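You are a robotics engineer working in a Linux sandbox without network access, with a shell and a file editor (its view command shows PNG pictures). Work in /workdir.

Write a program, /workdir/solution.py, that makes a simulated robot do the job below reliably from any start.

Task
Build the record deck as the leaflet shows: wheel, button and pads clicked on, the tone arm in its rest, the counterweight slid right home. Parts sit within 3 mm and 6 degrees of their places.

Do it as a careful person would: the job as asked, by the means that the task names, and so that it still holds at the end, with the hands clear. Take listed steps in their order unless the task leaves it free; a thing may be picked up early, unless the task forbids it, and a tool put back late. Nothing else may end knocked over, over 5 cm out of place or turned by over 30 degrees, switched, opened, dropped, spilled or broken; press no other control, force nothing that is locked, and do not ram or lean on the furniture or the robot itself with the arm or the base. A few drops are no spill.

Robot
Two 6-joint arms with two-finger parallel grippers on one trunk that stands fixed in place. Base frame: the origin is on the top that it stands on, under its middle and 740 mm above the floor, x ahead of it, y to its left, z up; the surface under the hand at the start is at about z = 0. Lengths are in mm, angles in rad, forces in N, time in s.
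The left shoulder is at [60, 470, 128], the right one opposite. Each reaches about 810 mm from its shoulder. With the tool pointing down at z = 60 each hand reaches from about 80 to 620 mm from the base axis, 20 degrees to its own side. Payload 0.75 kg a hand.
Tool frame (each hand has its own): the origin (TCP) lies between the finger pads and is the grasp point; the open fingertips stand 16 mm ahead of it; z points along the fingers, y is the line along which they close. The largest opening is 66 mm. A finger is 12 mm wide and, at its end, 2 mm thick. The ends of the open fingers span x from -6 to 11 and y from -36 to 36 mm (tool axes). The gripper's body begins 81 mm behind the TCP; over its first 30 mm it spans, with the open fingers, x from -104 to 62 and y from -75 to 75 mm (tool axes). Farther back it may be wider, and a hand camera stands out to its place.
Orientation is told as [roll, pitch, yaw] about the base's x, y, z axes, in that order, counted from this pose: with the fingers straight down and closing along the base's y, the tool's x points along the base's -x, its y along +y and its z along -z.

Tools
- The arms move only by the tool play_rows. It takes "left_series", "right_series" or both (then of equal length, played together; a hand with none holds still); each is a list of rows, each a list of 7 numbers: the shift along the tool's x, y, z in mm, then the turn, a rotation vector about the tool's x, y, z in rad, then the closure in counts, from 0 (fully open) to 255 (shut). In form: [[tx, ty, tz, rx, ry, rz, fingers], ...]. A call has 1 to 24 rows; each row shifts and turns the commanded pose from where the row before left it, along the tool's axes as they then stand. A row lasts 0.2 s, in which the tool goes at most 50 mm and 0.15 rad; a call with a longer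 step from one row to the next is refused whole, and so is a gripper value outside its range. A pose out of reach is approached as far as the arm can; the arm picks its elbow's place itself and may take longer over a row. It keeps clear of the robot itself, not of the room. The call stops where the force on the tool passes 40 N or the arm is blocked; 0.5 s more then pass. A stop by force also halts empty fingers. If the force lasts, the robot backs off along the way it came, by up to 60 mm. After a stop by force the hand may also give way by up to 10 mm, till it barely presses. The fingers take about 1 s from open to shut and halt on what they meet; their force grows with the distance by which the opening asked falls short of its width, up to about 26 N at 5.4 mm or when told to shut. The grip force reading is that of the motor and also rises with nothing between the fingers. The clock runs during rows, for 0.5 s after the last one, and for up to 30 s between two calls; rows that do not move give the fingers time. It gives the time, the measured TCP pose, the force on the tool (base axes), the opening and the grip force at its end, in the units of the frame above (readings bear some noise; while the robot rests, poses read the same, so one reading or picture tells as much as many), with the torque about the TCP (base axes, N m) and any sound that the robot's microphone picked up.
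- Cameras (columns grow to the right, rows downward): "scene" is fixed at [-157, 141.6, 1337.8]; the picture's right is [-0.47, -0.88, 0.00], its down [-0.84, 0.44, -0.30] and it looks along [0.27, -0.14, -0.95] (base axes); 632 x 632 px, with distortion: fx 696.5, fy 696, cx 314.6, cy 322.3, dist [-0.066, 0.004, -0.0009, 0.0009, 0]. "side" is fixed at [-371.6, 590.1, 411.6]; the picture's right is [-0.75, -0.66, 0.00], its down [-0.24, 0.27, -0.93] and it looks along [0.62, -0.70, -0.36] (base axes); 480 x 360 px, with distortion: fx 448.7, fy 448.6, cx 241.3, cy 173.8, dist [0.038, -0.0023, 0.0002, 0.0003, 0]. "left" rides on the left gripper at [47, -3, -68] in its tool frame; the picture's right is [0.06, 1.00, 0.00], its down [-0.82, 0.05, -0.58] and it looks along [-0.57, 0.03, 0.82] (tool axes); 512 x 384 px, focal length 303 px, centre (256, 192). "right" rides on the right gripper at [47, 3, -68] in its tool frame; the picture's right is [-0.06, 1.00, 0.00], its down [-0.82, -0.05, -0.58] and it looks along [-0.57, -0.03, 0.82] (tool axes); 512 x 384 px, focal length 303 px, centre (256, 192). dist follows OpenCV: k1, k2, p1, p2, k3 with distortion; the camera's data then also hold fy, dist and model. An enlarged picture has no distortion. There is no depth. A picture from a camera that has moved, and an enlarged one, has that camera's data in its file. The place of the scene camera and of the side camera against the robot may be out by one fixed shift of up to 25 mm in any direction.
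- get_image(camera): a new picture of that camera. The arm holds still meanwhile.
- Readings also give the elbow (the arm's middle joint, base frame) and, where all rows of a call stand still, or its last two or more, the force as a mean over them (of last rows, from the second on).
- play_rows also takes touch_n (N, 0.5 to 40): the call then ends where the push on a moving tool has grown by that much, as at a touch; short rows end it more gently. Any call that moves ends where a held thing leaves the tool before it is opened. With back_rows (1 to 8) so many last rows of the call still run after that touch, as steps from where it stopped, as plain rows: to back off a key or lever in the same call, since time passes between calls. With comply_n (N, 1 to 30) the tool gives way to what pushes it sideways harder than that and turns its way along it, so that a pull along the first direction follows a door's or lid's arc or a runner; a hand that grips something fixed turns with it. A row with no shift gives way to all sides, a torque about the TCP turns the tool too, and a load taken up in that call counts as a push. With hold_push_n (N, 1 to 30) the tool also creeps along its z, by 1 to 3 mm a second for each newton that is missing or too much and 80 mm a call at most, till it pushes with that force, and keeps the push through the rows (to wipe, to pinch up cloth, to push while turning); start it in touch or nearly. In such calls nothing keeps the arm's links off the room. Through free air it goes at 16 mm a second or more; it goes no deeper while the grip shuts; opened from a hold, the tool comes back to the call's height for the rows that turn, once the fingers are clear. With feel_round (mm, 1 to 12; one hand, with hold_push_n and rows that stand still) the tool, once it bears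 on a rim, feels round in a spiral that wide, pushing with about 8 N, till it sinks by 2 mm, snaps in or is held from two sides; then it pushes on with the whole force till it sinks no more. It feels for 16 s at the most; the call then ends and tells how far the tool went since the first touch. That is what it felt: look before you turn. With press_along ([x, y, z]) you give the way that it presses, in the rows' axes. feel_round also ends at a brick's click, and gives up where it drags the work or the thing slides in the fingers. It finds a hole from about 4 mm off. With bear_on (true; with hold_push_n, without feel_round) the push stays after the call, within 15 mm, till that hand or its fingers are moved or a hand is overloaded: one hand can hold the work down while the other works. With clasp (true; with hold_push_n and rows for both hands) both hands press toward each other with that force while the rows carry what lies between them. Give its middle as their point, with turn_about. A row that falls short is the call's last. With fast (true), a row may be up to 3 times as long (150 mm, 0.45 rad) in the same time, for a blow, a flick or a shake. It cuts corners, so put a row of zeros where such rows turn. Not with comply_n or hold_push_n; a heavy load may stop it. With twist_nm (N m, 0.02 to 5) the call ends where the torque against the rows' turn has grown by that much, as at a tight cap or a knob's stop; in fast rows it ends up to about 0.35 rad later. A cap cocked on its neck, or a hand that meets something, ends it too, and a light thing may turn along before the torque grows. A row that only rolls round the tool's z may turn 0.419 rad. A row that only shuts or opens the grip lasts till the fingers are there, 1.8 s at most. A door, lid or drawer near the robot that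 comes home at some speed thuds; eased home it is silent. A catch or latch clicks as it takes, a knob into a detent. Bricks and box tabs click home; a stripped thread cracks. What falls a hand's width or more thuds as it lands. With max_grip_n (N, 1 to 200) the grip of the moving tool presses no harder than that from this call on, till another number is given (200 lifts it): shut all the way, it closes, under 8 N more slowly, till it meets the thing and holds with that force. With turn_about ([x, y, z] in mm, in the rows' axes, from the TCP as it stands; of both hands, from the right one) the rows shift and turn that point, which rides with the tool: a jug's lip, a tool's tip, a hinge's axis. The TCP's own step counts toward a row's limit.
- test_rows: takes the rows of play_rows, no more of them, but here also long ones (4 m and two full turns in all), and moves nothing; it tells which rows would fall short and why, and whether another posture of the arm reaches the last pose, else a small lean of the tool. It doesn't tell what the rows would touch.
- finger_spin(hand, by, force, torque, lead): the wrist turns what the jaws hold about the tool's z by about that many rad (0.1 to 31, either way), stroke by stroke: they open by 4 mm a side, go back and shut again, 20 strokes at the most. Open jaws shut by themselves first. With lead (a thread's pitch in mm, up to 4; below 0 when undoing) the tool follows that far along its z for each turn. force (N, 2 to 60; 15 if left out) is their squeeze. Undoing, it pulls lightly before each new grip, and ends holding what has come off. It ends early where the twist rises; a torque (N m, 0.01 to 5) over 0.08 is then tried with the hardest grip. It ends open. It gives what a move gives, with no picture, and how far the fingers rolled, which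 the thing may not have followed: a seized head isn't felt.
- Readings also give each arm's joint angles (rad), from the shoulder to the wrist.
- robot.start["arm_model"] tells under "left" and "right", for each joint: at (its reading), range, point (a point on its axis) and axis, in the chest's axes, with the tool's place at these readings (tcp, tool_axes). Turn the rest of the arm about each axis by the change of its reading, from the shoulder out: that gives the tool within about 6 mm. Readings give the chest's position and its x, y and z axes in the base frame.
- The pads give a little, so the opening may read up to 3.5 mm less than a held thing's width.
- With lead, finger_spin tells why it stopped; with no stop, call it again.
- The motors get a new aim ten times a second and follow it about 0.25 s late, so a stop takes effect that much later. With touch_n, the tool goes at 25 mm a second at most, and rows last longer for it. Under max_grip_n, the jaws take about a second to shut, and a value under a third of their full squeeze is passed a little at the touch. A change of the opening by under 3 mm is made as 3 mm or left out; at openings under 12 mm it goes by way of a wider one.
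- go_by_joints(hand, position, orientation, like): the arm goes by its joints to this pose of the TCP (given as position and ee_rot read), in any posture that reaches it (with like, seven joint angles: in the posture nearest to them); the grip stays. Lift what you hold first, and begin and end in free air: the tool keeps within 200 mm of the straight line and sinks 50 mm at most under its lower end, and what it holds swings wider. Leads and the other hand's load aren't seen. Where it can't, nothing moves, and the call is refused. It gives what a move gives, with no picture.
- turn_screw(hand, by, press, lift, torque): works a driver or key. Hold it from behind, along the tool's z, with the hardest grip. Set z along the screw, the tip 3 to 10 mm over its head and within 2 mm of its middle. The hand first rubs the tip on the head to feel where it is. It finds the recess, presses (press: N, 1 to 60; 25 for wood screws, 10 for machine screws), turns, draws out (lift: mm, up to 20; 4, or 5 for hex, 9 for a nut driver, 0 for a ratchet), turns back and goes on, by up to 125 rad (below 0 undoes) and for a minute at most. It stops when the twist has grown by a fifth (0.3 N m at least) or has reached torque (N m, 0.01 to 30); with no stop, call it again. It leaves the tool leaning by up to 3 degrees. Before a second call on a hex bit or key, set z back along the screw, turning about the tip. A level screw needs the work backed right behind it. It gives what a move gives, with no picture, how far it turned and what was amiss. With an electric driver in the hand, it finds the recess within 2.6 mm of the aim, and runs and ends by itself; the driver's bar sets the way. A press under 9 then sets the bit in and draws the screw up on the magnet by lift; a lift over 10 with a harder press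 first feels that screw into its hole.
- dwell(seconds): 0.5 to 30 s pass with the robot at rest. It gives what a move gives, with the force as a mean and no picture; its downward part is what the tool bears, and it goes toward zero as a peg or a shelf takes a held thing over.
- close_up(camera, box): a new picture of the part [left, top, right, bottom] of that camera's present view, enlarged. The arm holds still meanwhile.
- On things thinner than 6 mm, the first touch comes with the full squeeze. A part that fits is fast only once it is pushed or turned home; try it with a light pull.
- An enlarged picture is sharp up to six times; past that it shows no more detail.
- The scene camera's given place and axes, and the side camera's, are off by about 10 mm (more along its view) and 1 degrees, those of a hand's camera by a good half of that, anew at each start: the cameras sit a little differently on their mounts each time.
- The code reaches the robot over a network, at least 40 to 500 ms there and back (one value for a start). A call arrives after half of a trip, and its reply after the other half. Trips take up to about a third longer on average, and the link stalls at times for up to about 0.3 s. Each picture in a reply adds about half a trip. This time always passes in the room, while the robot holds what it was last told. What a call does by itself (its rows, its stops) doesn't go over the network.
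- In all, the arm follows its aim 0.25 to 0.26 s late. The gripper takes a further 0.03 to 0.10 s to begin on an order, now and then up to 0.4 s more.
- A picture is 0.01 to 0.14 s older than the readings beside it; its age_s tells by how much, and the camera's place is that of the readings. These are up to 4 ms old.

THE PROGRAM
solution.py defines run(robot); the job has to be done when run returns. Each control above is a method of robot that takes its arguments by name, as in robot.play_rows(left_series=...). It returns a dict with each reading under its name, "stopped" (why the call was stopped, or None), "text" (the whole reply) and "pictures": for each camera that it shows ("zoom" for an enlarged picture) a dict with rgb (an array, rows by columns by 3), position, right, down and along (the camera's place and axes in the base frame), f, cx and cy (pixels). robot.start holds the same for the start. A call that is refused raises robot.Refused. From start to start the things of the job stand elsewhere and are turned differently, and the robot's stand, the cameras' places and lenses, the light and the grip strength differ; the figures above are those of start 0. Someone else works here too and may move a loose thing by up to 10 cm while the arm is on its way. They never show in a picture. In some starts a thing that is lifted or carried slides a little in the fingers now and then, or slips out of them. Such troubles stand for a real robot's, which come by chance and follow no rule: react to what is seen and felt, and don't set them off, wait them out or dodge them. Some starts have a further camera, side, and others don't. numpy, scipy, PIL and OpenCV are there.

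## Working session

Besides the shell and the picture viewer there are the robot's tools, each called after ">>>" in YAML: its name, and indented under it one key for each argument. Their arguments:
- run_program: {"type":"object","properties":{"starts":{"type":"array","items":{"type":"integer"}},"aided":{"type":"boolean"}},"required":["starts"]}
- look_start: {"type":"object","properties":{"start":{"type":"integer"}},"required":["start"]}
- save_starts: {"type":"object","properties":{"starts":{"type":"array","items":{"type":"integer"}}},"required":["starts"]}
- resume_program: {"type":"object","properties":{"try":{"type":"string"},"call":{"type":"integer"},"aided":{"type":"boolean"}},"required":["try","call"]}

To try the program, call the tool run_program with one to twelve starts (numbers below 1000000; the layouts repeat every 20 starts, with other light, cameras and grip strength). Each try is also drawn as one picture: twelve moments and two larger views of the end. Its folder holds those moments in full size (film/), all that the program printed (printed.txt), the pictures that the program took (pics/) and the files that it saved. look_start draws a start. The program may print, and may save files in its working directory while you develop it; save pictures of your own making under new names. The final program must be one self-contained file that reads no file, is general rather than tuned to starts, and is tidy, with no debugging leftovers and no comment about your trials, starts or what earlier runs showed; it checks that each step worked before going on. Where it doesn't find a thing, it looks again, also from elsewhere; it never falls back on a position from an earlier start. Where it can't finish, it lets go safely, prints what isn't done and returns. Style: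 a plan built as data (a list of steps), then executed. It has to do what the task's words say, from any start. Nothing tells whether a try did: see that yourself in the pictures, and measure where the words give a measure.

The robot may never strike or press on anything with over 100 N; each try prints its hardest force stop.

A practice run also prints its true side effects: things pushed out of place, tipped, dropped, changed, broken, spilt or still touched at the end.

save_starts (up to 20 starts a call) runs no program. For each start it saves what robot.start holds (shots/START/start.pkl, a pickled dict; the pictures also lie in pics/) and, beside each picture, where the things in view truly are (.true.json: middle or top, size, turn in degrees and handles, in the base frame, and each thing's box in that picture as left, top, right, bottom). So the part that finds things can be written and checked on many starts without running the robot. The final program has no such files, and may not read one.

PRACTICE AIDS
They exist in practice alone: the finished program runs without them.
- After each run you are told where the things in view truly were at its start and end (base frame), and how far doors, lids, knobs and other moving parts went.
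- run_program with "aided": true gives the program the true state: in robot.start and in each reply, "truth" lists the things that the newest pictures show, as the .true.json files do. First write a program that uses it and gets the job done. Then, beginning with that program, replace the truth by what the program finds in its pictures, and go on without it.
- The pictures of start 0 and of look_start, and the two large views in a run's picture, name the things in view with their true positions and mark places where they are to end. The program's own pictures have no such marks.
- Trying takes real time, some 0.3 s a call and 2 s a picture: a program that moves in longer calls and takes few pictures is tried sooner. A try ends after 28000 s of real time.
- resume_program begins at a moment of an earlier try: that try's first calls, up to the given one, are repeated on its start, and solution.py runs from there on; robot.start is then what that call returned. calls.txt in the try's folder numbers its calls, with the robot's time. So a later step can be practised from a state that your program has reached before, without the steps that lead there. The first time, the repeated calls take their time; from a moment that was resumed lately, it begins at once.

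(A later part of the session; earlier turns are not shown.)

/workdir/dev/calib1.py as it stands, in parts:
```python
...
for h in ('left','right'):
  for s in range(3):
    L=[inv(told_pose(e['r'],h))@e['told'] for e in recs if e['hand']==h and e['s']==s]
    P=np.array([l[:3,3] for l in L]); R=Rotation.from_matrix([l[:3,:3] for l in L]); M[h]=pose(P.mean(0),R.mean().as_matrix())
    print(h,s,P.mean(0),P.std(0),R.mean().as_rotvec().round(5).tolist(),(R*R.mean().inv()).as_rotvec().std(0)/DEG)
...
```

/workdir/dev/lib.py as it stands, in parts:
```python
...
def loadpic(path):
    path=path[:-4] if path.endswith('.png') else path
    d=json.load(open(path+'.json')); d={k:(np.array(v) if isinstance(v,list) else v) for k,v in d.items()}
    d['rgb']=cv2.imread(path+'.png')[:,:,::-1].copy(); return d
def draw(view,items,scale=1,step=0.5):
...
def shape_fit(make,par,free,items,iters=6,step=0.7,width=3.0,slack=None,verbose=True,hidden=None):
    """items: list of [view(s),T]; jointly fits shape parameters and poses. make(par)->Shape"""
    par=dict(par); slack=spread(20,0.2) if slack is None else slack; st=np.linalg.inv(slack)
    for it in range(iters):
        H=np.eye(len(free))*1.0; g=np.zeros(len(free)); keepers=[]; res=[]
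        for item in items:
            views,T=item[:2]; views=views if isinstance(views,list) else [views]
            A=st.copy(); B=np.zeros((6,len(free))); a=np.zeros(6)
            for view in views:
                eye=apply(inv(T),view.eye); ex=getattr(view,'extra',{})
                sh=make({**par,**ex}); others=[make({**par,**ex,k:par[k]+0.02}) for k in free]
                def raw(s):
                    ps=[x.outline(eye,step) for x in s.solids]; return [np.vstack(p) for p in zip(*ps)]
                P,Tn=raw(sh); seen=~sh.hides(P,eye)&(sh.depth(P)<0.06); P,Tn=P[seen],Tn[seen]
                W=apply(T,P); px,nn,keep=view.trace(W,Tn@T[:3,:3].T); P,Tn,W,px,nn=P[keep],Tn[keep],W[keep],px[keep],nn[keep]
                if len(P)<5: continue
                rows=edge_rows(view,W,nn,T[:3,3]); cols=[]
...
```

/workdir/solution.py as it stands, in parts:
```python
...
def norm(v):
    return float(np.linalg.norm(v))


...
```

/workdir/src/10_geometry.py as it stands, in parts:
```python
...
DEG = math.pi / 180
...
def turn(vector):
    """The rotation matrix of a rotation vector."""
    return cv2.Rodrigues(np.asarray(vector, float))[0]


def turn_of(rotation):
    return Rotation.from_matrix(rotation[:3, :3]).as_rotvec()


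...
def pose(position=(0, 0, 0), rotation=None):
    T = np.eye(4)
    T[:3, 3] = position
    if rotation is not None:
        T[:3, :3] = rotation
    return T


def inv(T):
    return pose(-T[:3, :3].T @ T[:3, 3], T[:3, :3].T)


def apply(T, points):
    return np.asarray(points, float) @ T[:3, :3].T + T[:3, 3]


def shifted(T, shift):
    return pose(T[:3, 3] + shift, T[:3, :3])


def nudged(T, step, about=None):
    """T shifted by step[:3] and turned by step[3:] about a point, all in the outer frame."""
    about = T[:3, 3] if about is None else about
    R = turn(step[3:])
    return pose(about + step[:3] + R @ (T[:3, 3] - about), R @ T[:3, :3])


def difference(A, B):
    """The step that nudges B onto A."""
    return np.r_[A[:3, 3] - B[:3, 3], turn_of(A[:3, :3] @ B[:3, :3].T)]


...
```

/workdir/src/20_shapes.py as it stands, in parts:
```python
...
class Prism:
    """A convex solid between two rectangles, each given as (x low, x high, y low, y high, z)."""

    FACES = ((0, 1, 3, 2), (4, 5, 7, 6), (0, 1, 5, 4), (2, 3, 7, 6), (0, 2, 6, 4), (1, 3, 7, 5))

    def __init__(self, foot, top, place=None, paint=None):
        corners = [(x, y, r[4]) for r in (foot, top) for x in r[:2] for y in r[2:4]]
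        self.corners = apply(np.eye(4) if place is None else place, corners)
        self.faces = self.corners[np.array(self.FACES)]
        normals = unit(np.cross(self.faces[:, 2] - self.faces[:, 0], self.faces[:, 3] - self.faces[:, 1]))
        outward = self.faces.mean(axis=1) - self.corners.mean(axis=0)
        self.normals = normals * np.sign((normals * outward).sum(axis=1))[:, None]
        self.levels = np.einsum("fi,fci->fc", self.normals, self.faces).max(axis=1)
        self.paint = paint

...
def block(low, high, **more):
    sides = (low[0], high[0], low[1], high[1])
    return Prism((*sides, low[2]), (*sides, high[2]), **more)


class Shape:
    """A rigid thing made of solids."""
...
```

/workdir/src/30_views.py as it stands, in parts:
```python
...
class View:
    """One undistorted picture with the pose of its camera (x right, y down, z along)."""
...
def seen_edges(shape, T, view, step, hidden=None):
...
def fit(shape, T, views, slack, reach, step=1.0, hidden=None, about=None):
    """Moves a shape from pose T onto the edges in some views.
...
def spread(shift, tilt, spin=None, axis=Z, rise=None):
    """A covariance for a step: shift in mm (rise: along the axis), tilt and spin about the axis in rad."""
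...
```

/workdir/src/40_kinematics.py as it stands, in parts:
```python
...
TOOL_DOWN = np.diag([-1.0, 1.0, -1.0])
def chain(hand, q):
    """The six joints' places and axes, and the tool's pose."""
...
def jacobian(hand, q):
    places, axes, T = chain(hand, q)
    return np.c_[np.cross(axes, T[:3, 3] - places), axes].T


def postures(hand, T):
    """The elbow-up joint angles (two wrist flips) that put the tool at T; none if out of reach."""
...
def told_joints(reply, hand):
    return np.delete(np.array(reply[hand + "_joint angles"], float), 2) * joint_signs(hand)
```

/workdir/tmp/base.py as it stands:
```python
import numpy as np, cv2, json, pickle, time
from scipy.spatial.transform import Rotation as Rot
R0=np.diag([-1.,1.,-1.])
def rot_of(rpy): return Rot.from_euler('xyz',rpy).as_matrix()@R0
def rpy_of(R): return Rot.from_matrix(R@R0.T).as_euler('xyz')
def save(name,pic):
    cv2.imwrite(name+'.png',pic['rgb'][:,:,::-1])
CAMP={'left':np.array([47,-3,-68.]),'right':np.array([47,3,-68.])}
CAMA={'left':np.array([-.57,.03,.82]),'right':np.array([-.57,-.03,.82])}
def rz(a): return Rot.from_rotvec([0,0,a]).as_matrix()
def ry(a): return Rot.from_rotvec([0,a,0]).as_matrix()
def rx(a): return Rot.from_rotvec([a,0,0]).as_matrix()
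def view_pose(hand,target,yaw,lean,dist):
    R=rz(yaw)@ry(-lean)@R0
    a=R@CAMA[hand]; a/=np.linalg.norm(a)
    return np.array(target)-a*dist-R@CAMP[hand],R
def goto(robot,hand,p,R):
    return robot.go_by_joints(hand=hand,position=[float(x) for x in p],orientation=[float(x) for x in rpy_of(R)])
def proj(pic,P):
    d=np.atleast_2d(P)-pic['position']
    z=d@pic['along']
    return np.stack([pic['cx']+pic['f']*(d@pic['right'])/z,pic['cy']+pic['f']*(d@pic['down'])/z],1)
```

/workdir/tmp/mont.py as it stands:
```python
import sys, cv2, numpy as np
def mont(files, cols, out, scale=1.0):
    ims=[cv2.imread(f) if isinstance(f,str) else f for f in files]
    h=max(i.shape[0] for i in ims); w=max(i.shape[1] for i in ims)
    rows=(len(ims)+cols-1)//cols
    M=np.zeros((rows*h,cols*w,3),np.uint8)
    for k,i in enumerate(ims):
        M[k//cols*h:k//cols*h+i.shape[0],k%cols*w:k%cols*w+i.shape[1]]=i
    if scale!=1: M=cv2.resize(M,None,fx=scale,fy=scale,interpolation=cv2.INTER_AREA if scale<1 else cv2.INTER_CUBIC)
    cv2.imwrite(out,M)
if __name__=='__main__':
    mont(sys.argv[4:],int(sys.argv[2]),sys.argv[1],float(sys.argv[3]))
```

View /workdir/tmp/m1.png

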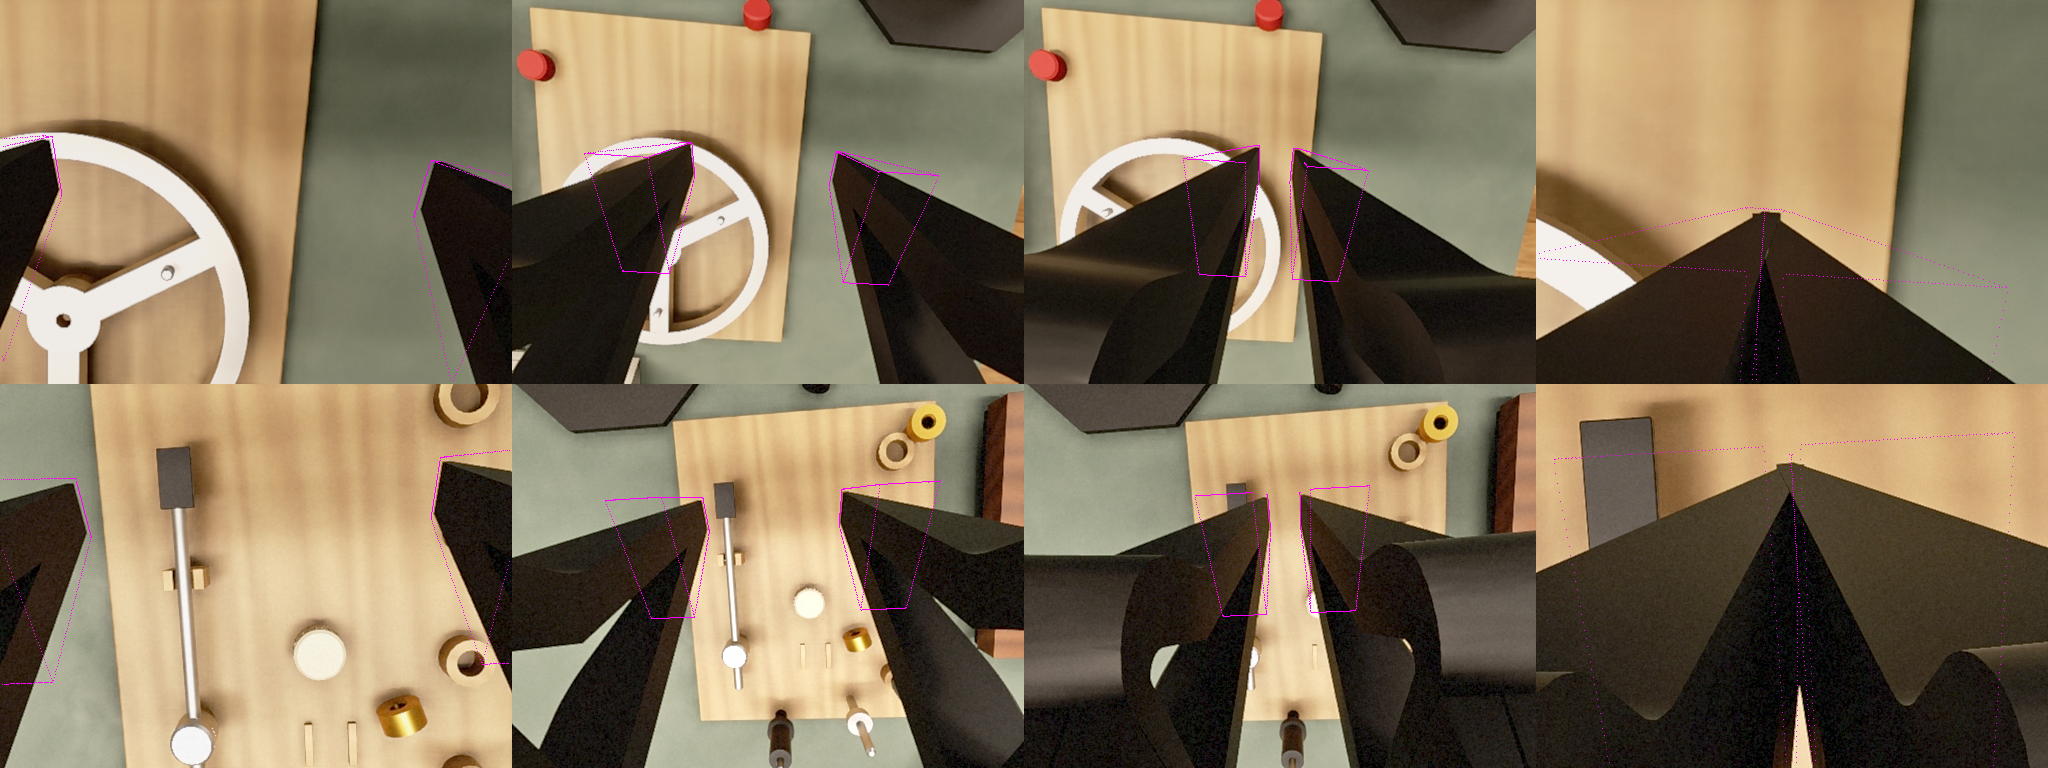

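```bash
cd /workdir; cat > dev/finger1.py <<'E'
exec(open('dev/lib.py').read())
class Tip(Prism):
    def outline(self,eye,step):
        P,T=super().outline(eye,step); k=P[:,2]>self.corners[0,2]+0.1; return P[k],T[k]
def make(p):
    S=[]
    for s in (-1,1):
        h=p['w']/2
        S.append(Tip((p['X0'],p['X1'],s*(h+p['A']),s*(h+p['B']),-14),(p['x0'],p['x1'],s*(h+p['a']),s*(h+p['b']),p['z'])))
    return Shape(*S)
par=dict(x0=-3,x1=8,a=0.3,b=1.2,z=16,X0=-14,X1=17,A=2,B=12)
recs,M=pickle.load(open('tmp/calib2.pkl','rb'))
cam={'left':[2.069,-3.81,1.336,-0.269,-0.367,-0.592],'right':[-1.042,7.779,-2.058,-0.337,-0.374,-0.131]}
log=pickle.load(open('runs/006_start0/log.pkl','rb'))
items=[]
for h in ('left','right'):
    C=M[h]@nudged(np.eye(4),np.array(cam[h])*[1,1,1,DEG,DEG,DEG]); vs=[]
    for hh,w,pic in log:
        if hh==h and w>5:
            v=View(pic,C); v.extra=dict(w=w); vs.append(v)
    items.append([vs,np.eye(4)])
free=[k for k in par if k!='z']
par=shape_fit(make,par,['X1','B','X0','A'],items,iters=9,step=.4,width=8,slack=spread(.3,.003))
par=shape_fit(make,par,free,items,iters=12,step=.4,width=3,slack=spread(.3,.003))
for vs,T in items: print(T[:3,3],turn_of(T)/DEG)
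ims=[]
for vs,T in items:
    for v in vs[1:]:
        v.rgb=255*(v.rgb/255)**.6
        ims.append(draw(v,[(make({**par,**v.extra}),T)],1,0.2)[40:300])
mont(ims,4,'tmp/m1.png')
E
python3 dev/finger1.py
```

```text
rms px 1.299 X1=15.28(0.07) B=5.91(0.06) X0=-19.49(0.14) A=5.33(0.05)
rms px 0.825 x0=0.17(0.20) x1=10.62(0.20) a=-0.13(0.02) b=-0.15(0.02) X0=-31.88(0.29) X1=12.68(0.20) A=9.91(0.09) B=10.30(0.10)
[ 1.566  0.18  -2.601] [ -0.176 -10.586  -0.622]
[ 0.439 -0.059 -2.702] [ 0.088 -9.038 -0.021]
```

View /workdir/tmp/m1.png

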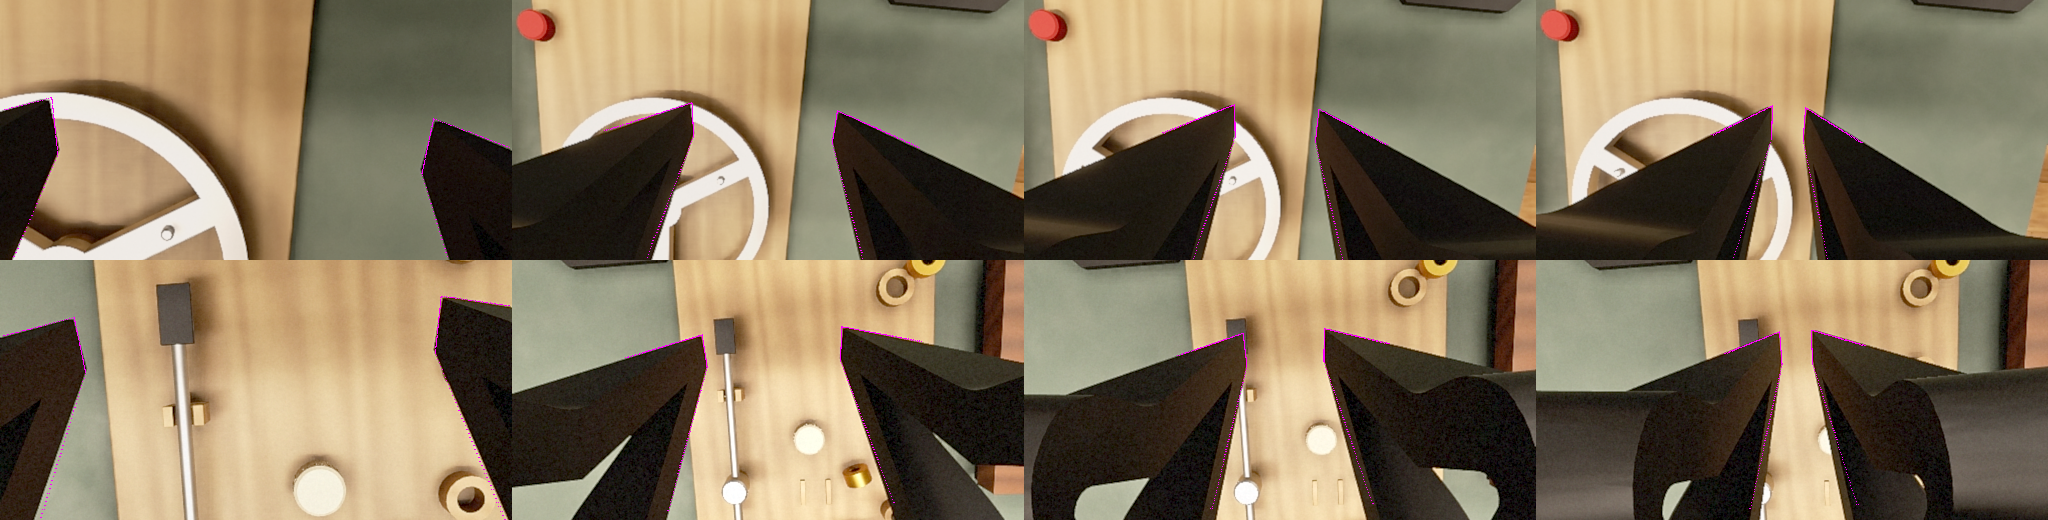

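```bash
cd /workdir; cat >> src/30_views.py <<'E'


class EdgeMap:
    """Edge strength by direction, in a picture shrunk to some pixels per mm."""

    BINS = 12

    def __init__(self, view, shrink):
        self.view, self.shrink = view, min(1.0, shrink)
        size = np.round(view.size * self.shrink).astype(int)
        self.factor = size / view.size
        small = cv2.GaussianBlur(cv2.resize(view.rgb, size, interpolation=cv2.INTER_AREA), (0, 0), 0.7)
        gx, gy = (cv2.Scharr(small, cv2.CV_32F, *d) / 32 for d in ((1, 0), (0, 1)))
        xx, yy, xy = (gx * gx).sum(axis=2), (gy * gy).sum(axis=2), (gx * gy).sum(axis=2)
        slope, direction = np.sqrt(xx + yy), 0.5 * np.arctan2(2 * xy, xx - yy)
        slope = np.maximum(slope - np.maximum(1.0, 0.6 * cv2.blur(slope, (7, 7))), 0)
        strength = slope / (slope + 3.0)
        covered = cv2.resize(view.covered, size, interpolation=cv2.INTER_NEAREST) > 0
        self.maps = []
        for k in range(self.BINS):
            fitting = (strength * np.cos(direction - k * math.pi / self.BINS) ** 8).astype(np.float32)
            fitting = cv2.GaussianBlur(cv2.dilate(fitting, np.ones((2, 2))), (0, 0), 0.7)
            fitting[covered] = 0.15
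            self.maps.append(fitting)

    def best_shifts(self, pixels, normals, reach, count=1):
        """The picture shifts within reach (pixels) that lay these edges best on the picture's."""
        r = max(1, int(reach * self.shrink))
        height, width = self.maps[0].shape
        total = np.zeros((2 * r + 1, 2 * r + 1), np.float32)
        bins = np.round(np.arctan2(normals[:, 1], normals[:, 0]) / math.pi * self.BINS).astype(int) % self.BINS
        for (x, y), k in zip(np.round((pixels + 0.5) * self.factor).astype(int), bins):
            x0, x1, y0, y1 = max(0, x - r), min(width, x + r + 1), max(0, y - r), min(height, y + r + 1)
            if x0 < x1 and y0 < y1:
                total[y0 - y + r:y1 - y + r, x0 - x + r:x1 - x + r] += self.maps[k][y0:y1, x0:x1]
        found = []
        for _ in range(count):
            y, x = np.unravel_index(total.argmax(), total.shape)
            found.append((float(total[y, x]) / max(1, len(pixels)), np.array([x - r, y - r]) / self.factor))
            total[max(0, y - 4):y + 5, max(0, x - 4):x + 5] = 0
        return found


def slide(shape, T, view, reach, step=1.5, hidden=None):
    """Pose T, shifted across the view by up to reach mm to where the shape's edges match best."""
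    points, pixels, normals = seen_edges(shape, T, view, step, hidden)
    if len(points) < 6:
        return T
    scale = view.f / float(np.median(apply(inv(view.camera), points)[:, 2]))
    _, shift = EdgeMap(view, 1.5 / step / scale).best_shifts(pixels, normals, reach * scale)[0]
    return shifted(T, view.camera[:3, :2] @ shift / scale)
E
python3 - <<'E'
s=open('/workdir/dev/lib.py').read()
s=s.replace("    for it in range(iters):\n        H=","    T0=[i[1].copy() for i in items]\n    for it in range(iters):\n        H=")
s=s.replace("for item in items:\n            views,T=item[:2]","for item,Ta in zip(items,T0):\n            st=np.linalg.inv(item[2] if len(item)>2 else slack)\n            views,T=item[:2]")
s=s.replace("a=np.zeros(6)\n","a=-st@difference(T,Ta)\n")
open('/workdir/dev/lib.py','w').write(s)
E
cat > dev/finger2.py <<'E'
exec(open('dev/finger1.py').read().split("free=[")[0])
Zs=sorted(glob.glob('runs/006*/pics/*zoom.png'))[4:]
side=[]
par.update(x0=-3.5,x1=8.5,a=0,b=1,X0=-15,X1=17,A=2,B=11)
for f,(yaw,w) in zip(Zs[1::2],((90,66),(0,66),(0,25),(180,25))):
    v=View(loadpic(f)); v.extra=dict(w=w); T=pose([320,-60,146],turn(Z*yaw*DEG)@TOOL_DOWN)
    sh=make({**par,**v.extra}); T=slide(sh,T,v,20,1.0); T,s,_=fit(sh,T,[v],spread(6,.02),3); print(s,T[:3,3])
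    side.append([v,T,spread(2,.004)])
for it in items: it.append(spread(.02,.0005))
allit=items+side
par=shape_fit(make,par,['X1','B','X0','A'],allit,iters=9,step=.4,width=5)
par=shape_fit(make,par,list(par),allit,iters=12,step=.4,width=3)
for vs,T,_ in allit: print(T[:3,3],turn_of(T)/DEG)
ims=[]
for vs,T,_ in allit:
    for v in (vs[1:3] if isinstance(vs,list) else [vs]):
        v.rgb=255*(v.rgb/255)**.6
        ims.append(draw(v,[(make({**par,**v.extra}),T)],1,0.2)[:300])
mont(ims,4,'tmp/m1.png')
E
python3 dev/finger2.py
```

```text
0.36462237062441133 [311.655 -63.888 146.595]
0.5048515608559081 [312.997 -66.336 148.957]
0.7235004089051703 [311.809 -60.469 149.293]
0.7396731316594962 [312.718 -60.351 149.334]
rms px 1.306 X1=16.96(0.02) B=7.43(0.06) X0=-14.46(0.05) A=4.48(0.03)
rms px 0.753 x0=-1.89(0.04) x1=8.97(0.03) a=0.05(0.02) b=-0.02(0.02) z=14.61(0.05) X0=-13.11(0.06) X1=17.46(0.03) A=3.55(0.03) B=5.89(0.07)
[0.496 0.299 0.008] [ 0.126 -0.27  -0.404]
[-0.592 -0.095 -0.315] [ 0.029  0.175 -0.009]
[312.979 -77.942 144.339] [ 126.076 -126.965   -0.249]
[313.234 -59.135 147.744] [  -1.735 -173.991   -1.836]
[312.839 -62.352 145.721] [   2.829 -175.052    1.217]
[312.747 -68.075 144.5  ] [179.895   1.968  -0.473]
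```

View /workdir/tmp/m1.png

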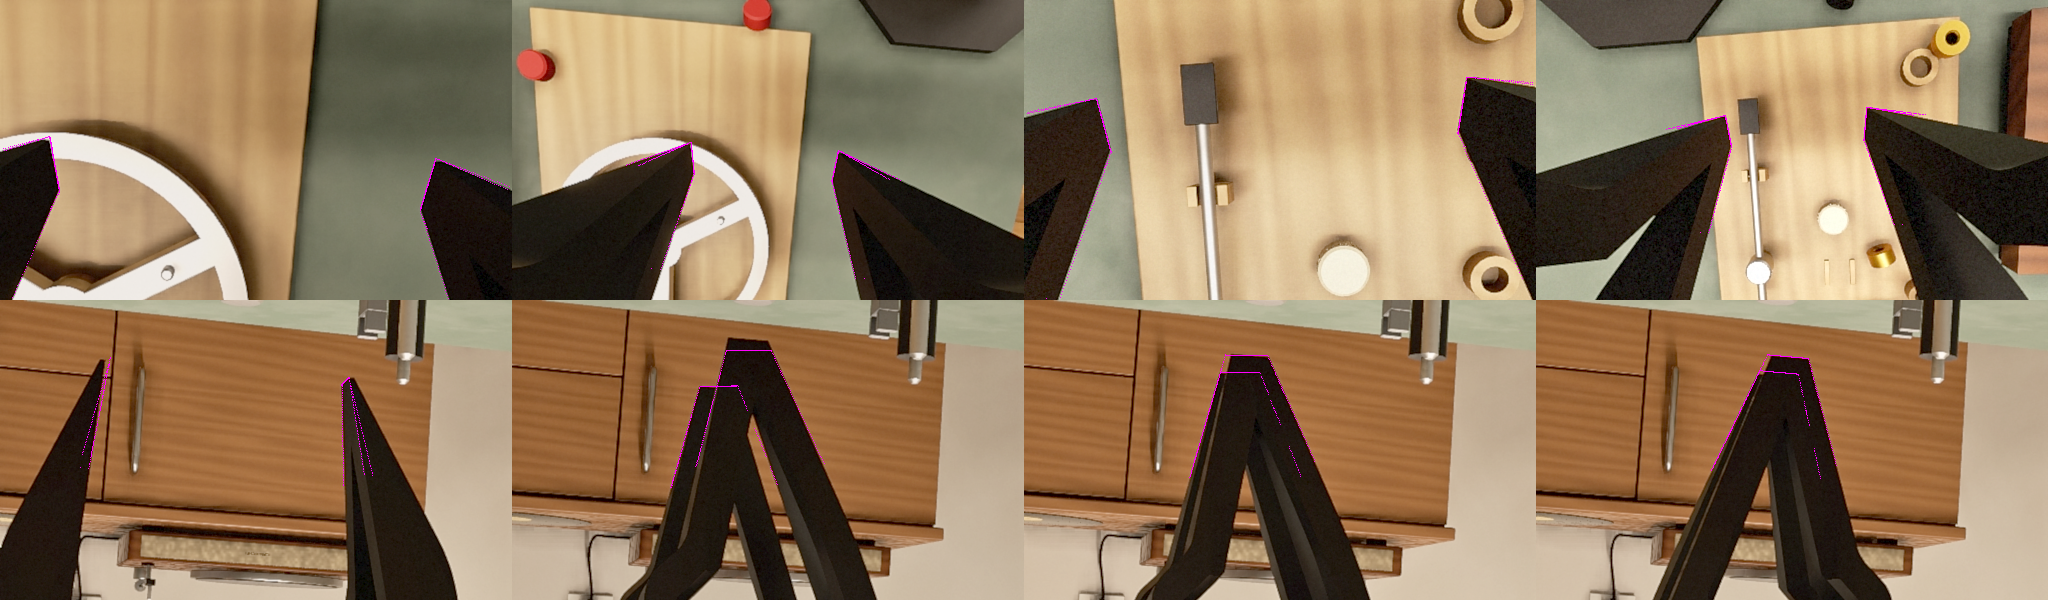

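```bash
cd /workdir; python3 - <<'E'
s=open('src/20_shapes.py').read()
s=s.replace('''    """A convex solid between two rectangles, each given as (x low, x high, y low, y high, z)."""''','''    """A convex solid with eight corners, ordered like those of a box (z slowest, y fastest)."""''')
s=s.replace('''    def __init__(self, foot, top, place=None, paint=None):
        corners = [(x, y, r[4]) for r in (foot, top) for x in r[:2] for y in r[2:4]]
''','''    def __init__(self, corners, place=None, paint=None):
''')
s=s.replace('''    sides = (low[0], high[0], low[1], high[1])
    return Prism((*sides, low[2]), (*sides, high[2]), **more)''','''    xs, ys, zs = zip(low, high)
    return Prism([(x, y, z) for z in zs for x in xs for y in ys], **more)''')
open('src/20_shapes.py','w').write(s)
s=open('dev/finger1.py').read()
s=s.replace("Tip((p['X0'],p['X1'],s*(h+p['A']),s*(h+p['B']),-14),(p['x0'],p['x1'],s*(h+p['a']),s*(h+p['b']),p['z']))",
"Tip([(p['X0'],s*(h+p['A']),-8),(p['X0o'],s*(h+p['B']),-8),(p['X1'],s*(h+p['A']),-8),(p['X1o'],s*(h+p['B']),-8),(p['x0'],s*(h+p['a']),p['z']),(p['x0'],s*(h+p['b']),p['z']),(p['x1'],s*(h+p['a']),p['z']),(p['x1'],s*(h+p['b']),p['z'])])")
open('dev/finger1.py','w').write(s)
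s=open('dev/finger2.py').read()
s=s.replace("par.update(x0=-3.5,x1=8.5,a=0,b=1,X0=-15,X1=17,A=2,B=11)","par.update(x0=-2.3,x1=8.8,a=0,b=.8,z=15,X0=-11.5,X1=15.5,A=2,B=11,X0o=-9,X1o=12.5)").replace("['X1','B','X0','A']","['X1','B','X0','A','X1o']").replace("list(par),allit","[k for k in par if k!='X0o'],allit").replace("spread(2,.004)","spread(4,.02)").replace("width=5","width=4")
open('dev/finger2.py','w').write(s)
E
python3 dev/finger2.py
```

```text
0.5010731142132425 [311.778 -67.472 146.081]
0.3608195185115076 [312.255 -55.198 147.542]
0.39788375912936164 [312.5   -58.787 147.095]
0.5047617768573007 [312.499 -61.286 146.442]
rms px 0.953 X1=15.87(0.02) B=11.56(0.10) X0=-10.97(0.05) A=3.02(0.03) X1o=13.15(0.05)
rms px 0.695 x0=-1.41(0.05) x1=8.86(0.03) a=-0.04(0.02) b=0.48(0.06) z=14.45(0.06) X0=-10.44(0.06) X1=16.07(0.03) A=2.65(0.03) B=10.28(0.11) X1o=13.62(0.05)
[0.406 0.302 0.046] [ 0.118 -0.1   -0.423]
[-0.496 -0.1   -0.227] [0.014 0.07  0.046]
[313.008 -77.262 141.596] [ 122.546 -123.143   10.083]
[313.943 -69.795 143.529] [  -0.645 -175.776   -0.244]
[313.658 -70.58  144.93 ] [  -0.094 -176.56     7.339]
[312.96  -76.082 143.943] [172.729  -3.986   2.169]
```

View /workdir/tmp/m1.png

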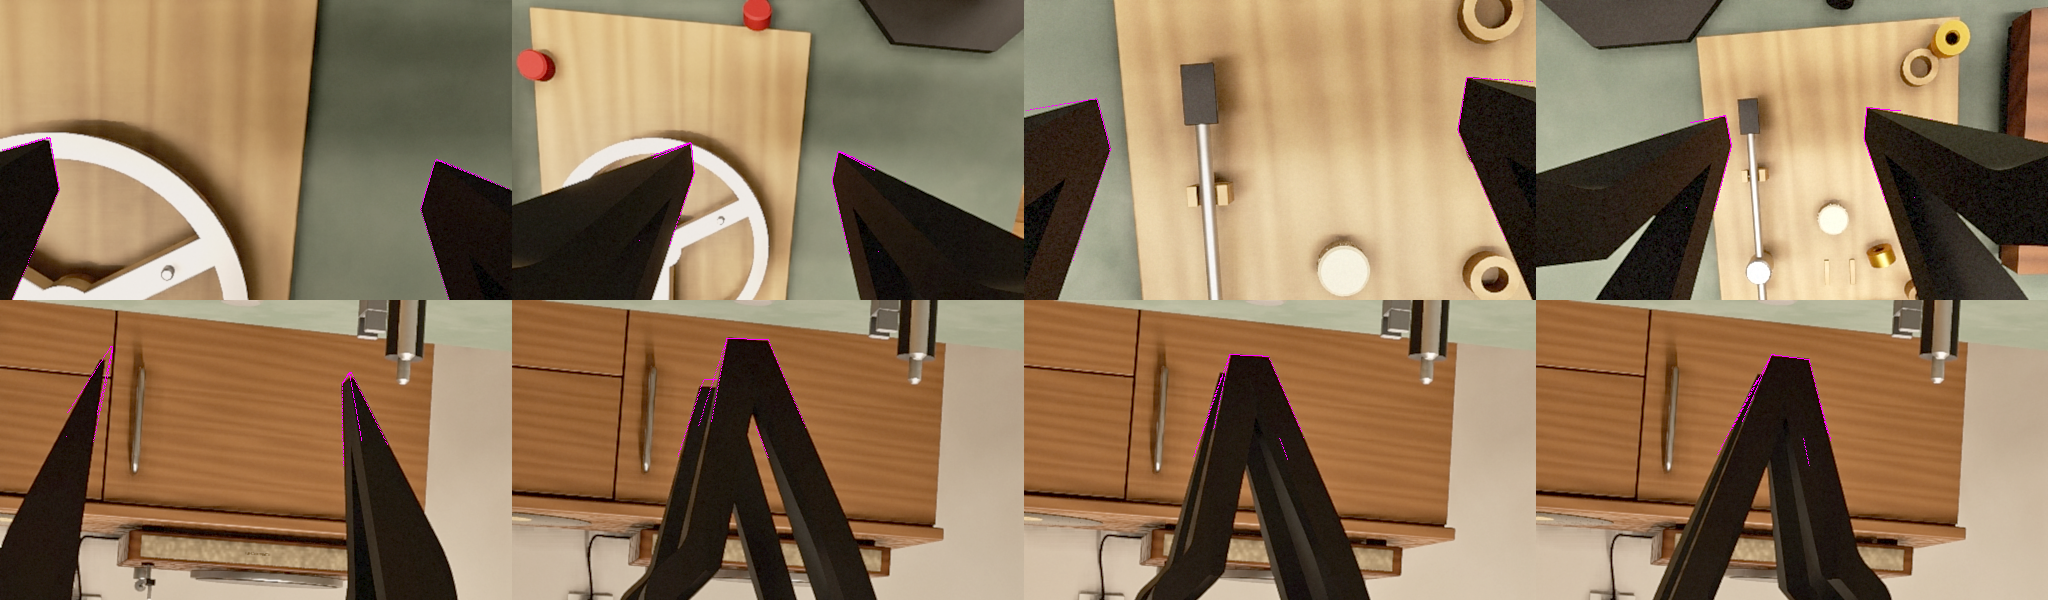

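```bash
cd /workdir
cat > dev/fric1.py <<'E'
exec(open('dev/calib1.py').read().split("for s in range(3):\n  for h in ('left','right'):\n    E=")[0].replace('print(','(lambda *a:0)('))
for s in range(3):
  for h in ('left','right'):
    E=[e for e in recs if e['hand']==h and e['s']==s]
    d=np.array([e['qc']-e['q'] for e in E]); G=np.array([e['g'] for e in E])
    tau=np.array([(jacobian(h,e['q'])*np.r_[1e-3,1e-3,1e-3,1,1,1][:,None]).T@np.r_[e['r'][h+'_mean force'],e['r'][h+'_wrist_torque']] for e in E])
    print(s,h)
    for j in range(6):
        A=np.c_[tau[:,j],G[:,j],np.ones(len(E))]; x=np.linalg.lstsq(A,d[:,j]/DEG,rcond=None)[0]
        print('  j',j,'deg/Nm, sag deg/Nm, const',x,'res',(d[:,j]/DEG-A@x).std().round(3),'|tau|',np.percentile(abs(tau[:,j]),[10,50,90]),'d',np.percentile(d[:,j]/DEG,[0,25,50,75,100]),'G',G[:,j].min().round(1),G[:,j].max().round(1))
E
python3 dev/fric1.py | head -28
```

```text
0 left
  j 0 deg/Nm, sag deg/Nm, const [-0.112  0.    -0.025] res 0.169 |tau| [0.121 0.248 0.724] d [-0.255 -0.194 -0.02   0.151  0.253] G 0.0 0.0
  j 1 deg/Nm, sag deg/Nm, const [ 0.674  0.322 -3.098] res 0.48 |tau| [0.074 0.595 0.932] d [-2.411 -1.885 -0.528 -0.312 -0.053] G 3.6 7.9
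  j 2 deg/Nm, sag deg/Nm, const [-0.199 -0.313  0.731] res 0.195 |tau| [1.66  1.958 2.167] d [-0.997 -0.659 -0.302  0.023  0.36 ] G 3.0 3.4
  j 3 deg/Nm, sag deg/Nm, const [-0.136 -1.369 -0.   ] res 0.146 |tau| [0.041 0.117 0.221] d [-0.44  -0.186  0.043  0.119  0.443] G -0.2 0.3
  j 4 deg/Nm, sag deg/Nm, const [ 0.029 -1.272 -0.017] res 0.212 |tau| [0.937 1.315 1.648] d [-0.49  -0.114 -0.002  0.139  0.507] G -0.1 0.1
  j 5 deg/Nm, sag deg/Nm, const [-7.906  0.     0.021] res 0.163 |tau| [0.004 0.015 0.033] d [-0.393 -0.142  0.081  0.193  0.358] G -0.0 0.0
0 right
  j 0 deg/Nm, sag deg/Nm, const [-0.193  0.     0.015] res 0.161 |tau| [0.053 0.252 0.405] d [-0.28  -0.131  0.027  0.177  0.279] G 0.0 0.0
  j 1 deg/Nm, sag deg/Nm, const [ 0.621  0.272 -2.705] res 0.791 |tau| [0.045 0.299 0.858] d [-2.423 -1.862 -0.307 -0.165  0.098] G 3.7 7.2
  j 2 deg/Nm, sag deg/Nm, const [-0.276  0.174 -1.037] res 0.165 |tau| [0.985 1.579 1.926] d [-1.407 -0.812 -0.682 -0.138  0.112] G 3.1 3.4
  j 3 deg/Nm, sag deg/Nm, const [-0.338 -1.526  0.106] res 0.195 |tau| [0.009 0.063 0.17 ] d [-0.405 -0.047  0.171  0.323  0.637] G -0.2 0.2
  j 4 deg/Nm, sag deg/Nm, const [ 0.224 -0.399  0.056] res 0.19 |tau| [0.484 0.995 1.297] d [-0.385 -0.127  0.147  0.265  0.728] G -0.1 0.2
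  j 5 deg/Nm, sag deg/Nm, const [-3.942  0.     0.027] res 0.21 |tau| [0.002 0.016 0.035] d [-0.397 -0.16  -0.017  0.233  0.367] G -0.0 0.0
1 left
  j 0 deg/Nm, sag deg/Nm, const [-0.057  0.    -0.05 ] res 0.169 |tau| [0.081 0.271 0.684] d [-0.353 -0.163 -0.006  0.091  0.172] G 0.0 0.0
  j 1 deg/Nm, sag deg/Nm, const [ 1.936 -0.073 -0.935] res 0.463 |tau| [0.097 0.549 0.806] d [-2.009 -0.295 -0.076  0.021  0.179] G 3.8 8.1
  j 2 deg/Nm, sag deg/Nm, const [-0.282 -0.321  0.688] res 0.237 |tau| [1.658 1.845 2.117] d [-1.231 -1.055 -0.892 -0.674  0.091] G 3.1 3.4
  j 3 deg/Nm, sag deg/Nm, const [ 0.348 -1.642  0.096] res 0.196 |tau| [0.019 0.135 0.225] d [-0.32  -0.187  0.053  0.352  0.502] G -0.2 0.3
  j 4 deg/Nm, sag deg/Nm, const [ 0.157 -0.178 -0.086] res 0.242 |tau| [1.008 1.309 1.557] d [-0.388 -0.206  0.142  0.28   0.504] G -0.1 0.1
  j 5 deg/Nm, sag deg/Nm, const [-6.966  0.    -0.09 ] res 0.251 |tau| [0.011 0.02  0.043] d [-0.492 -0.286  0.026  0.221  0.484] G -0.0 0.0
1 right
  j 0 deg/Nm, sag deg/Nm, const [0.053 0.    0.004] res 0.157 |tau| [0.03  0.221 0.539] d [-0.302 -0.132  0.012  0.118  0.383] G 0.0 0.0
  j 1 deg/Nm, sag deg/Nm, const [ 0.106  0.283 -2.799] res 0.771 |tau| [0.035 0.525 0.874] d [-2.434 -1.99  -0.449 -0.303  0.003] G 4.0 8.2
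  j 2 deg/Nm, sag deg/Nm, const [-0.189 -0.836  2.458] res 0.409 |tau| [0.684 1.757 2.008] d [-1.327 -0.638 -0.256  0.043  1.129] G 3.0 3.4
  j 3 deg/Nm, sag deg/Nm, const [ 0.234 -1.921  0.07 ] res 0.145 |tau| [0.013 0.089 0.186] d [-0.483 -0.105  0.069  0.254  0.684] G -0.2 0.2
  j 4 deg/Nm, sag deg/Nm, const [ 0.012 -2.411  0.007] res 0.287 |tau| [0.464 1.224 1.669] d [-0.753 -0.247 -0.028  0.137  0.767] G -0.1 0.2
  j 5 deg/Nm, sag deg/Nm, const [-6.42   0.     0.043] res 0.169 |tau| [0.002 0.01  0.03 ] d [-0.294 -0.139 -0.004  0.159  0.429] G -0.0 0.0
```

```bash
cd /workdir; cat >> src/40_kinematics.py <<'E'


def joints_at(hand, T, near):
    """The joint angles for T that lie nearest to some others (those themselves if T is out of reach)."""
    return min(postures(hand, T) or [near], key=lambda q: norm(q - near))
E
cat tmp/base.py src/00* src/10* src/40* > solution.py; cat >> solution.py <<'E'
def run(robot):
    np.set_printoptions(precision=2,suppress=True,linewidth=200)
    hand='right'; S={}
    robot.go_by_joints(hand='left',position=[250,420,300],orientation=[0,0,0])
    def readq(r):
        q=told_joints(r,hand); J=jacobian(hand,q)[:3]; e=np.array(r[hand+'_position'])-chain(hand,q)[2][:3,3]
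        return q+J.T@np.linalg.solve(J@J.T+np.eye(3)*(0.06/0.0005)**2,e)
    def play(qs,**kw):
        rows=[]
        for q in qs:
            T=chain(hand,q)[2]; d=inv(S['c'])@T; S['c']=T; rows.append([*d[:3,3].tolist(),*turn_of(d).tolist(),0])
        return robot.play_rows(right_series=rows,**kw)
    for p in ([270,0,110],[300,-250,110]):
        T=pose(p,turn(Z*1.0)@R0); q0=postures(hand,T)[0]; S['c']=T
        r=robot.go_by_joints(hand=hand,position=p,orientation=rpy_of(T[:3,:3]).tolist())
        print('posture',q0/DEG,(readq(r)-q0)/DEG)
        for j in range(6):
            e=np.eye(6)[j]*DEG; amp=[1,2.5,2,1.5,1.5,1.5][j]; out=[]
            r=play([q0-e*amp]*2+[q0+e*amp*t for t in (-.5,0,.3,.6,1)]); out.append((readq(r)-q0)[j]/DEG)
            r=robot.dwell(seconds=3); out.append((readq(r)-q0)[j]/DEG); print(' j',j,'amp',amp,'arrive, +3s',np.array(out))
            out=[]
            for t in np.linspace(1,-1,9)[1:]:
                r=play([q0+e*amp*t]); out.append((readq(r)-q0)[j]/DEG)
            r=robot.dwell(seconds=3); out.append((readq(r)-q0)[j]/DEG); print('    down',np.array(out),(readq(r)-q0)/DEG); out=[]
            for t in np.linspace(-1,1,9)[1:]:
                r=play([q0+e*amp*t]); out.append((readq(r)-q0)[j]/DEG)
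            print('    up  ',np.array(out))
E
```

```text
(no output)
```

>>> run_program:
  starts: [0]

```text
start 0: the program ran to its end; ended at 268 s after 231 calls; force stops 0; side effects: none; picture: runs/007_start0/film.png
truly, at the start (base frame, mm): brass bearing middle [186.0, -220.0, 24.0], turned -107.0 degrees; platter spindle middle [419.0, -274.0, 45.0], turned -104.0 degrees; spoked platter middle [340.0, 250.0, 31.0], turned -90.0 degrees; arm pillar middle [434.0, -340.0, 44.0], turned 39.0 degrees; arm rest middle [395.0, -235.0, 44.0], turned -90.0 degrees; silver tone arm middle [306.0, -375.0, 30.0], turned -90.0 degrees; counterweight middle [357.0, -269.0, 19.0], turned 109.0 degrees; drive wheel middle [131.0, -294.0, 12.0], turned 165.0 degrees; cream start button middle [322.0, -310.0, 17.0], turned -84.0 degrees; red record pad middle [151.0, 316.0, 10.0], turned 73.0 degrees; red record pad middle [42.0, 289.0, 6.0], turned -117.0 degrees; red record pad middle [204.0, 147.0, 14.0], turned -2.0 degrees; record deck plinth middle [270.0, -30.0, 26.0], turned -90.0 degrees; leaflet middle [562.0, 11.0, 133.0], turned -90.0 degrees; parts board middle [300.0, -310.0, 17.0], turned -90.0 degrees; parts board middle [300.0, 250.0, 14.0], turned -90.0 degrees
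truly, at the end (base frame, mm): brass bearing middle [186.0, -220.0, 24.0], turned -107.0 degrees; platter spindle middle [419.0, -274.0, 45.0], turned -104.0 degrees; spoked platter middle [340.0, 250.0, 31.0], turned -90.0 degrees; arm pillar middle [434.0, -340.0, 44.0], turned 39.0 degrees; arm rest middle [395.0, -235.0, 44.0], turned -90.0 degrees; silver tone arm middle [306.0, -375.0, 30.0], turned -90.0 degrees; counterweight middle [357.0, -269.0, 19.0], turned 109.0 degrees; drive wheel middle [131.0, -294.0, 12.0], turned 165.0 degrees; cream start button middle [322.0, -310.0, 17.0], turned -84.0 degrees; red record pad middle [151.0, 316.0, 10.0], turned 73.0 degrees; red record pad middle [42.0, 289.0, 6.0], turned -117.0 degrees; red record pad middle [204.0, 147.0, 14.0], turned -2.0 degrees; parts board middle [300.0, -310.0, 17.0], turned -90.0 degrees; record deck plinth middle [270.0, -30.0, 26.0], turned -90.0 degrees; parts board middle [300.0, 250.0, 14.0], turned -90.0 degrees; leaflet middle [562.0, 11.0, 133.0], turned -90.0 degrees
.51  8.63] [-0.18  0.11  1.12  0.01 -0.05 -0.03]
 j 0 amp 1 arrive, +3s [0.83 0.87]
    down [ 0.86  0.72  0.57  0.29  0.02 -0.2  -0.44 -0.7  -0.73] [-0.73  0.67  0.41 -0.12  0.08 -0.15]
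    up   [-0.74 -0.57 -0.38 -0.04  0.1   0.39  0.67  0.94]
 j 1 amp 2.5 arrive, +3s [2.8  2.86]
    down [2.86 2.84 2.87 2.85 2.34 1.42 0.62 0.55 0.34] [-0.03  0.34  0.1   0.    0.31 -0.32]
    up   [0.31 0.31 0.32 0.57 0.91 1.66 2.3  3.2 ]
 j 2 amp 2 arrive, +3s [1.95 2.34]
    down [ 2.06  1.4   1.17  0.84  0.03 -0.37 -0.72 -1.59 -1.74] [-0.02  2.17 -1.74  0.    0.17 -0.03]
    up   [-1.62 -1.54 -0.43 -0.06  0.04  0.92  1.13  1.47]
 j 3 amp 1.5 arrive, +3s [1.5 1.5]
    down [ 1.39  0.92  0.41  0.41 -0.17 -0.68 -0.68 -1.19 -1.2 ] [-0.02  1.89 -0.29 -1.2   0.51 -0.15]
    up   [-1.2  -0.97 -0.57 -0.28  0.01  0.41  0.8   1.22]
 j 4 amp 1.5 arrive, +3s [1.09 1.29]
    down [ 1.29  0.77  0.72  0.38  0.09 -0.43 -0.93 -0.94 -1.02] [ 0.01  1.66 -0.   -0.1  -1.02 -0.15]
    up   [-0.99 -0.96 -0.33 -0.32  0.3   0.7   0.76  1.53]
 j 5 amp 1.5 arrive, +3s [1.17 1.4 ]
    down [ 1.4   1.05  0.6   0.25  0.08 -0.21 -0.55 -1.01 -1.01] [ 0.09  1.51  0.23 -0.11 -0.   -1.01]
    up   [-1.01 -1.01 -0.61 -0.32 -0.03  0.48  0.77  1.17]
posture [ 42.51  -1.71 115.24   0.    66.48 -14.79] [ 0.19  1.95 -0.36 -0.1   0.29  0.06]
 j 0 amp 1 arrive, +3s [0.78 0.81]
    down [ 0.8   0.7   0.37  0.17 -0.1  -0.35 -0.64 -0.93 -1.  ] [-1.    1.28  0.25  0.02  0.11 -0.23]
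    up   [-1.   -0.85 -0.53 -0.23 -0.01  0.2   0.51  0.81]
 j 1 amp 2.5 arrive, +3s [2.45 2.55]
    down [ 2.58  2.5   2.48  1.75  1.09  0.48 -0.17 -0.66 -0.77] [ 0.06 -0.77  0.19  0.08  0.11  0.06]
    up   [-0.78 -0.78 -0.37  0.1   0.57  1.12  1.96  2.59]
 j 2 amp 2 arrive, +3s [2.16 2.36]
    down [ 2.13  1.6   1.24  0.93  0.15 -0.16 -0.94 -1.35 -1.51] [ 0.15  1.3  -1.51  0.02  0.07  0.  ]
    up   [-1.43 -0.78 -0.43  0.05  0.63  0.8   1.48  1.84]
 j 3 amp 1.5 arrive, +3s [1.18 1.31]
    down [ 1.31  0.91  0.31  0.3  -0.27 -0.5  -0.82 -1.37 -1.37] [ 0.01  1.09  0.24 -1.37  0.05  0.06]
    up   [-1.01 -0.99 -0.56 -0.4   0.19  0.69  1.11  1.11]
 j 4 amp 1.5 arrive, +3s [1.32 1.45]
    down [ 1.28  1.04  0.72  0.22 -0.06 -0.38 -0.78 -1.15 -1.14] [ 0.17  0.95  0.13 -0.12 -1.14  0.06]
    up   [-1.15 -0.76 -0.75 -0.3   0.09  0.43  0.59  0.99]
 j 5 amp 1.5 arrive, +3s [1.49 1.49]
    down [ 1.49  0.98  0.81  0.81  0.29  0.17 -0.8  -1.03 -1.03] [ 0.19  0.89  0.29 -0.1  -0.04 -1.03]
    up   [-1.03 -0.8  -0.4   0.    0.58  0.58  1.09  1.49]
```

```bash
cd /workdir
cat tmp/base.py src/00* src/10* src/40* > solution.py; cat >> solution.py <<'E'
def run(robot):
    np.set_printoptions(precision=1,suppress=True,linewidth=200)
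    hand='right'; S={}; t0=time.time()
    robot.go_by_joints(hand='left',position=[250,420,300],orientation=[0,0,0])
    def play(Ts,**kw):
        rows=[]
        for T in Ts:
            d=inv(S['c'])@T; S['c']=T; rows.append([*d[:3,3].tolist(),*turn_of(d).tolist(),0])
        return robot.play_rows(right_series=rows,**kw)
    for p,az in (([270,0,110],1.15),([300,-250,110],0.7)):
        G=pose(p,turn(Z*az)@R0); S['c']=G; A=turn(Z*az)
        r=robot.go_by_joints(hand=hand,position=p,orientation=rpy_of(G[:3,:3]).tolist())
        for name,n,up,side in (('25mm/s',5,25,0),('50mm/s',3,30,0),('25+side',5,25,4),('50+side',3,30,5),('short',2,10,3),('slow',8,16,3)):
            corr=np.zeros(3); out=[]
            for k in range(6):
                T=shifted(G,corr); top=shifted(T,Z*(up+12)+A[:,1]*side)
                way=[shifted(T,Z*up*(1-(i+1)/n)+A[:,1]*side*max(0,1-(i+1)/2)) for i in range(n)]
                r=play([top,top,shifted(T,Z*up+A[:,1]*side)]+way)
                e=np.array(r[hand+'_position'])-p; out.append(A.T@e); corr-=e*(1 if k==0 else .7)
            print(name,'  '.join(str(o) for o in out),'corr',A.T@corr)
    print(time.time()-t0,r['clock'])
E
```

```text
(no output)
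```

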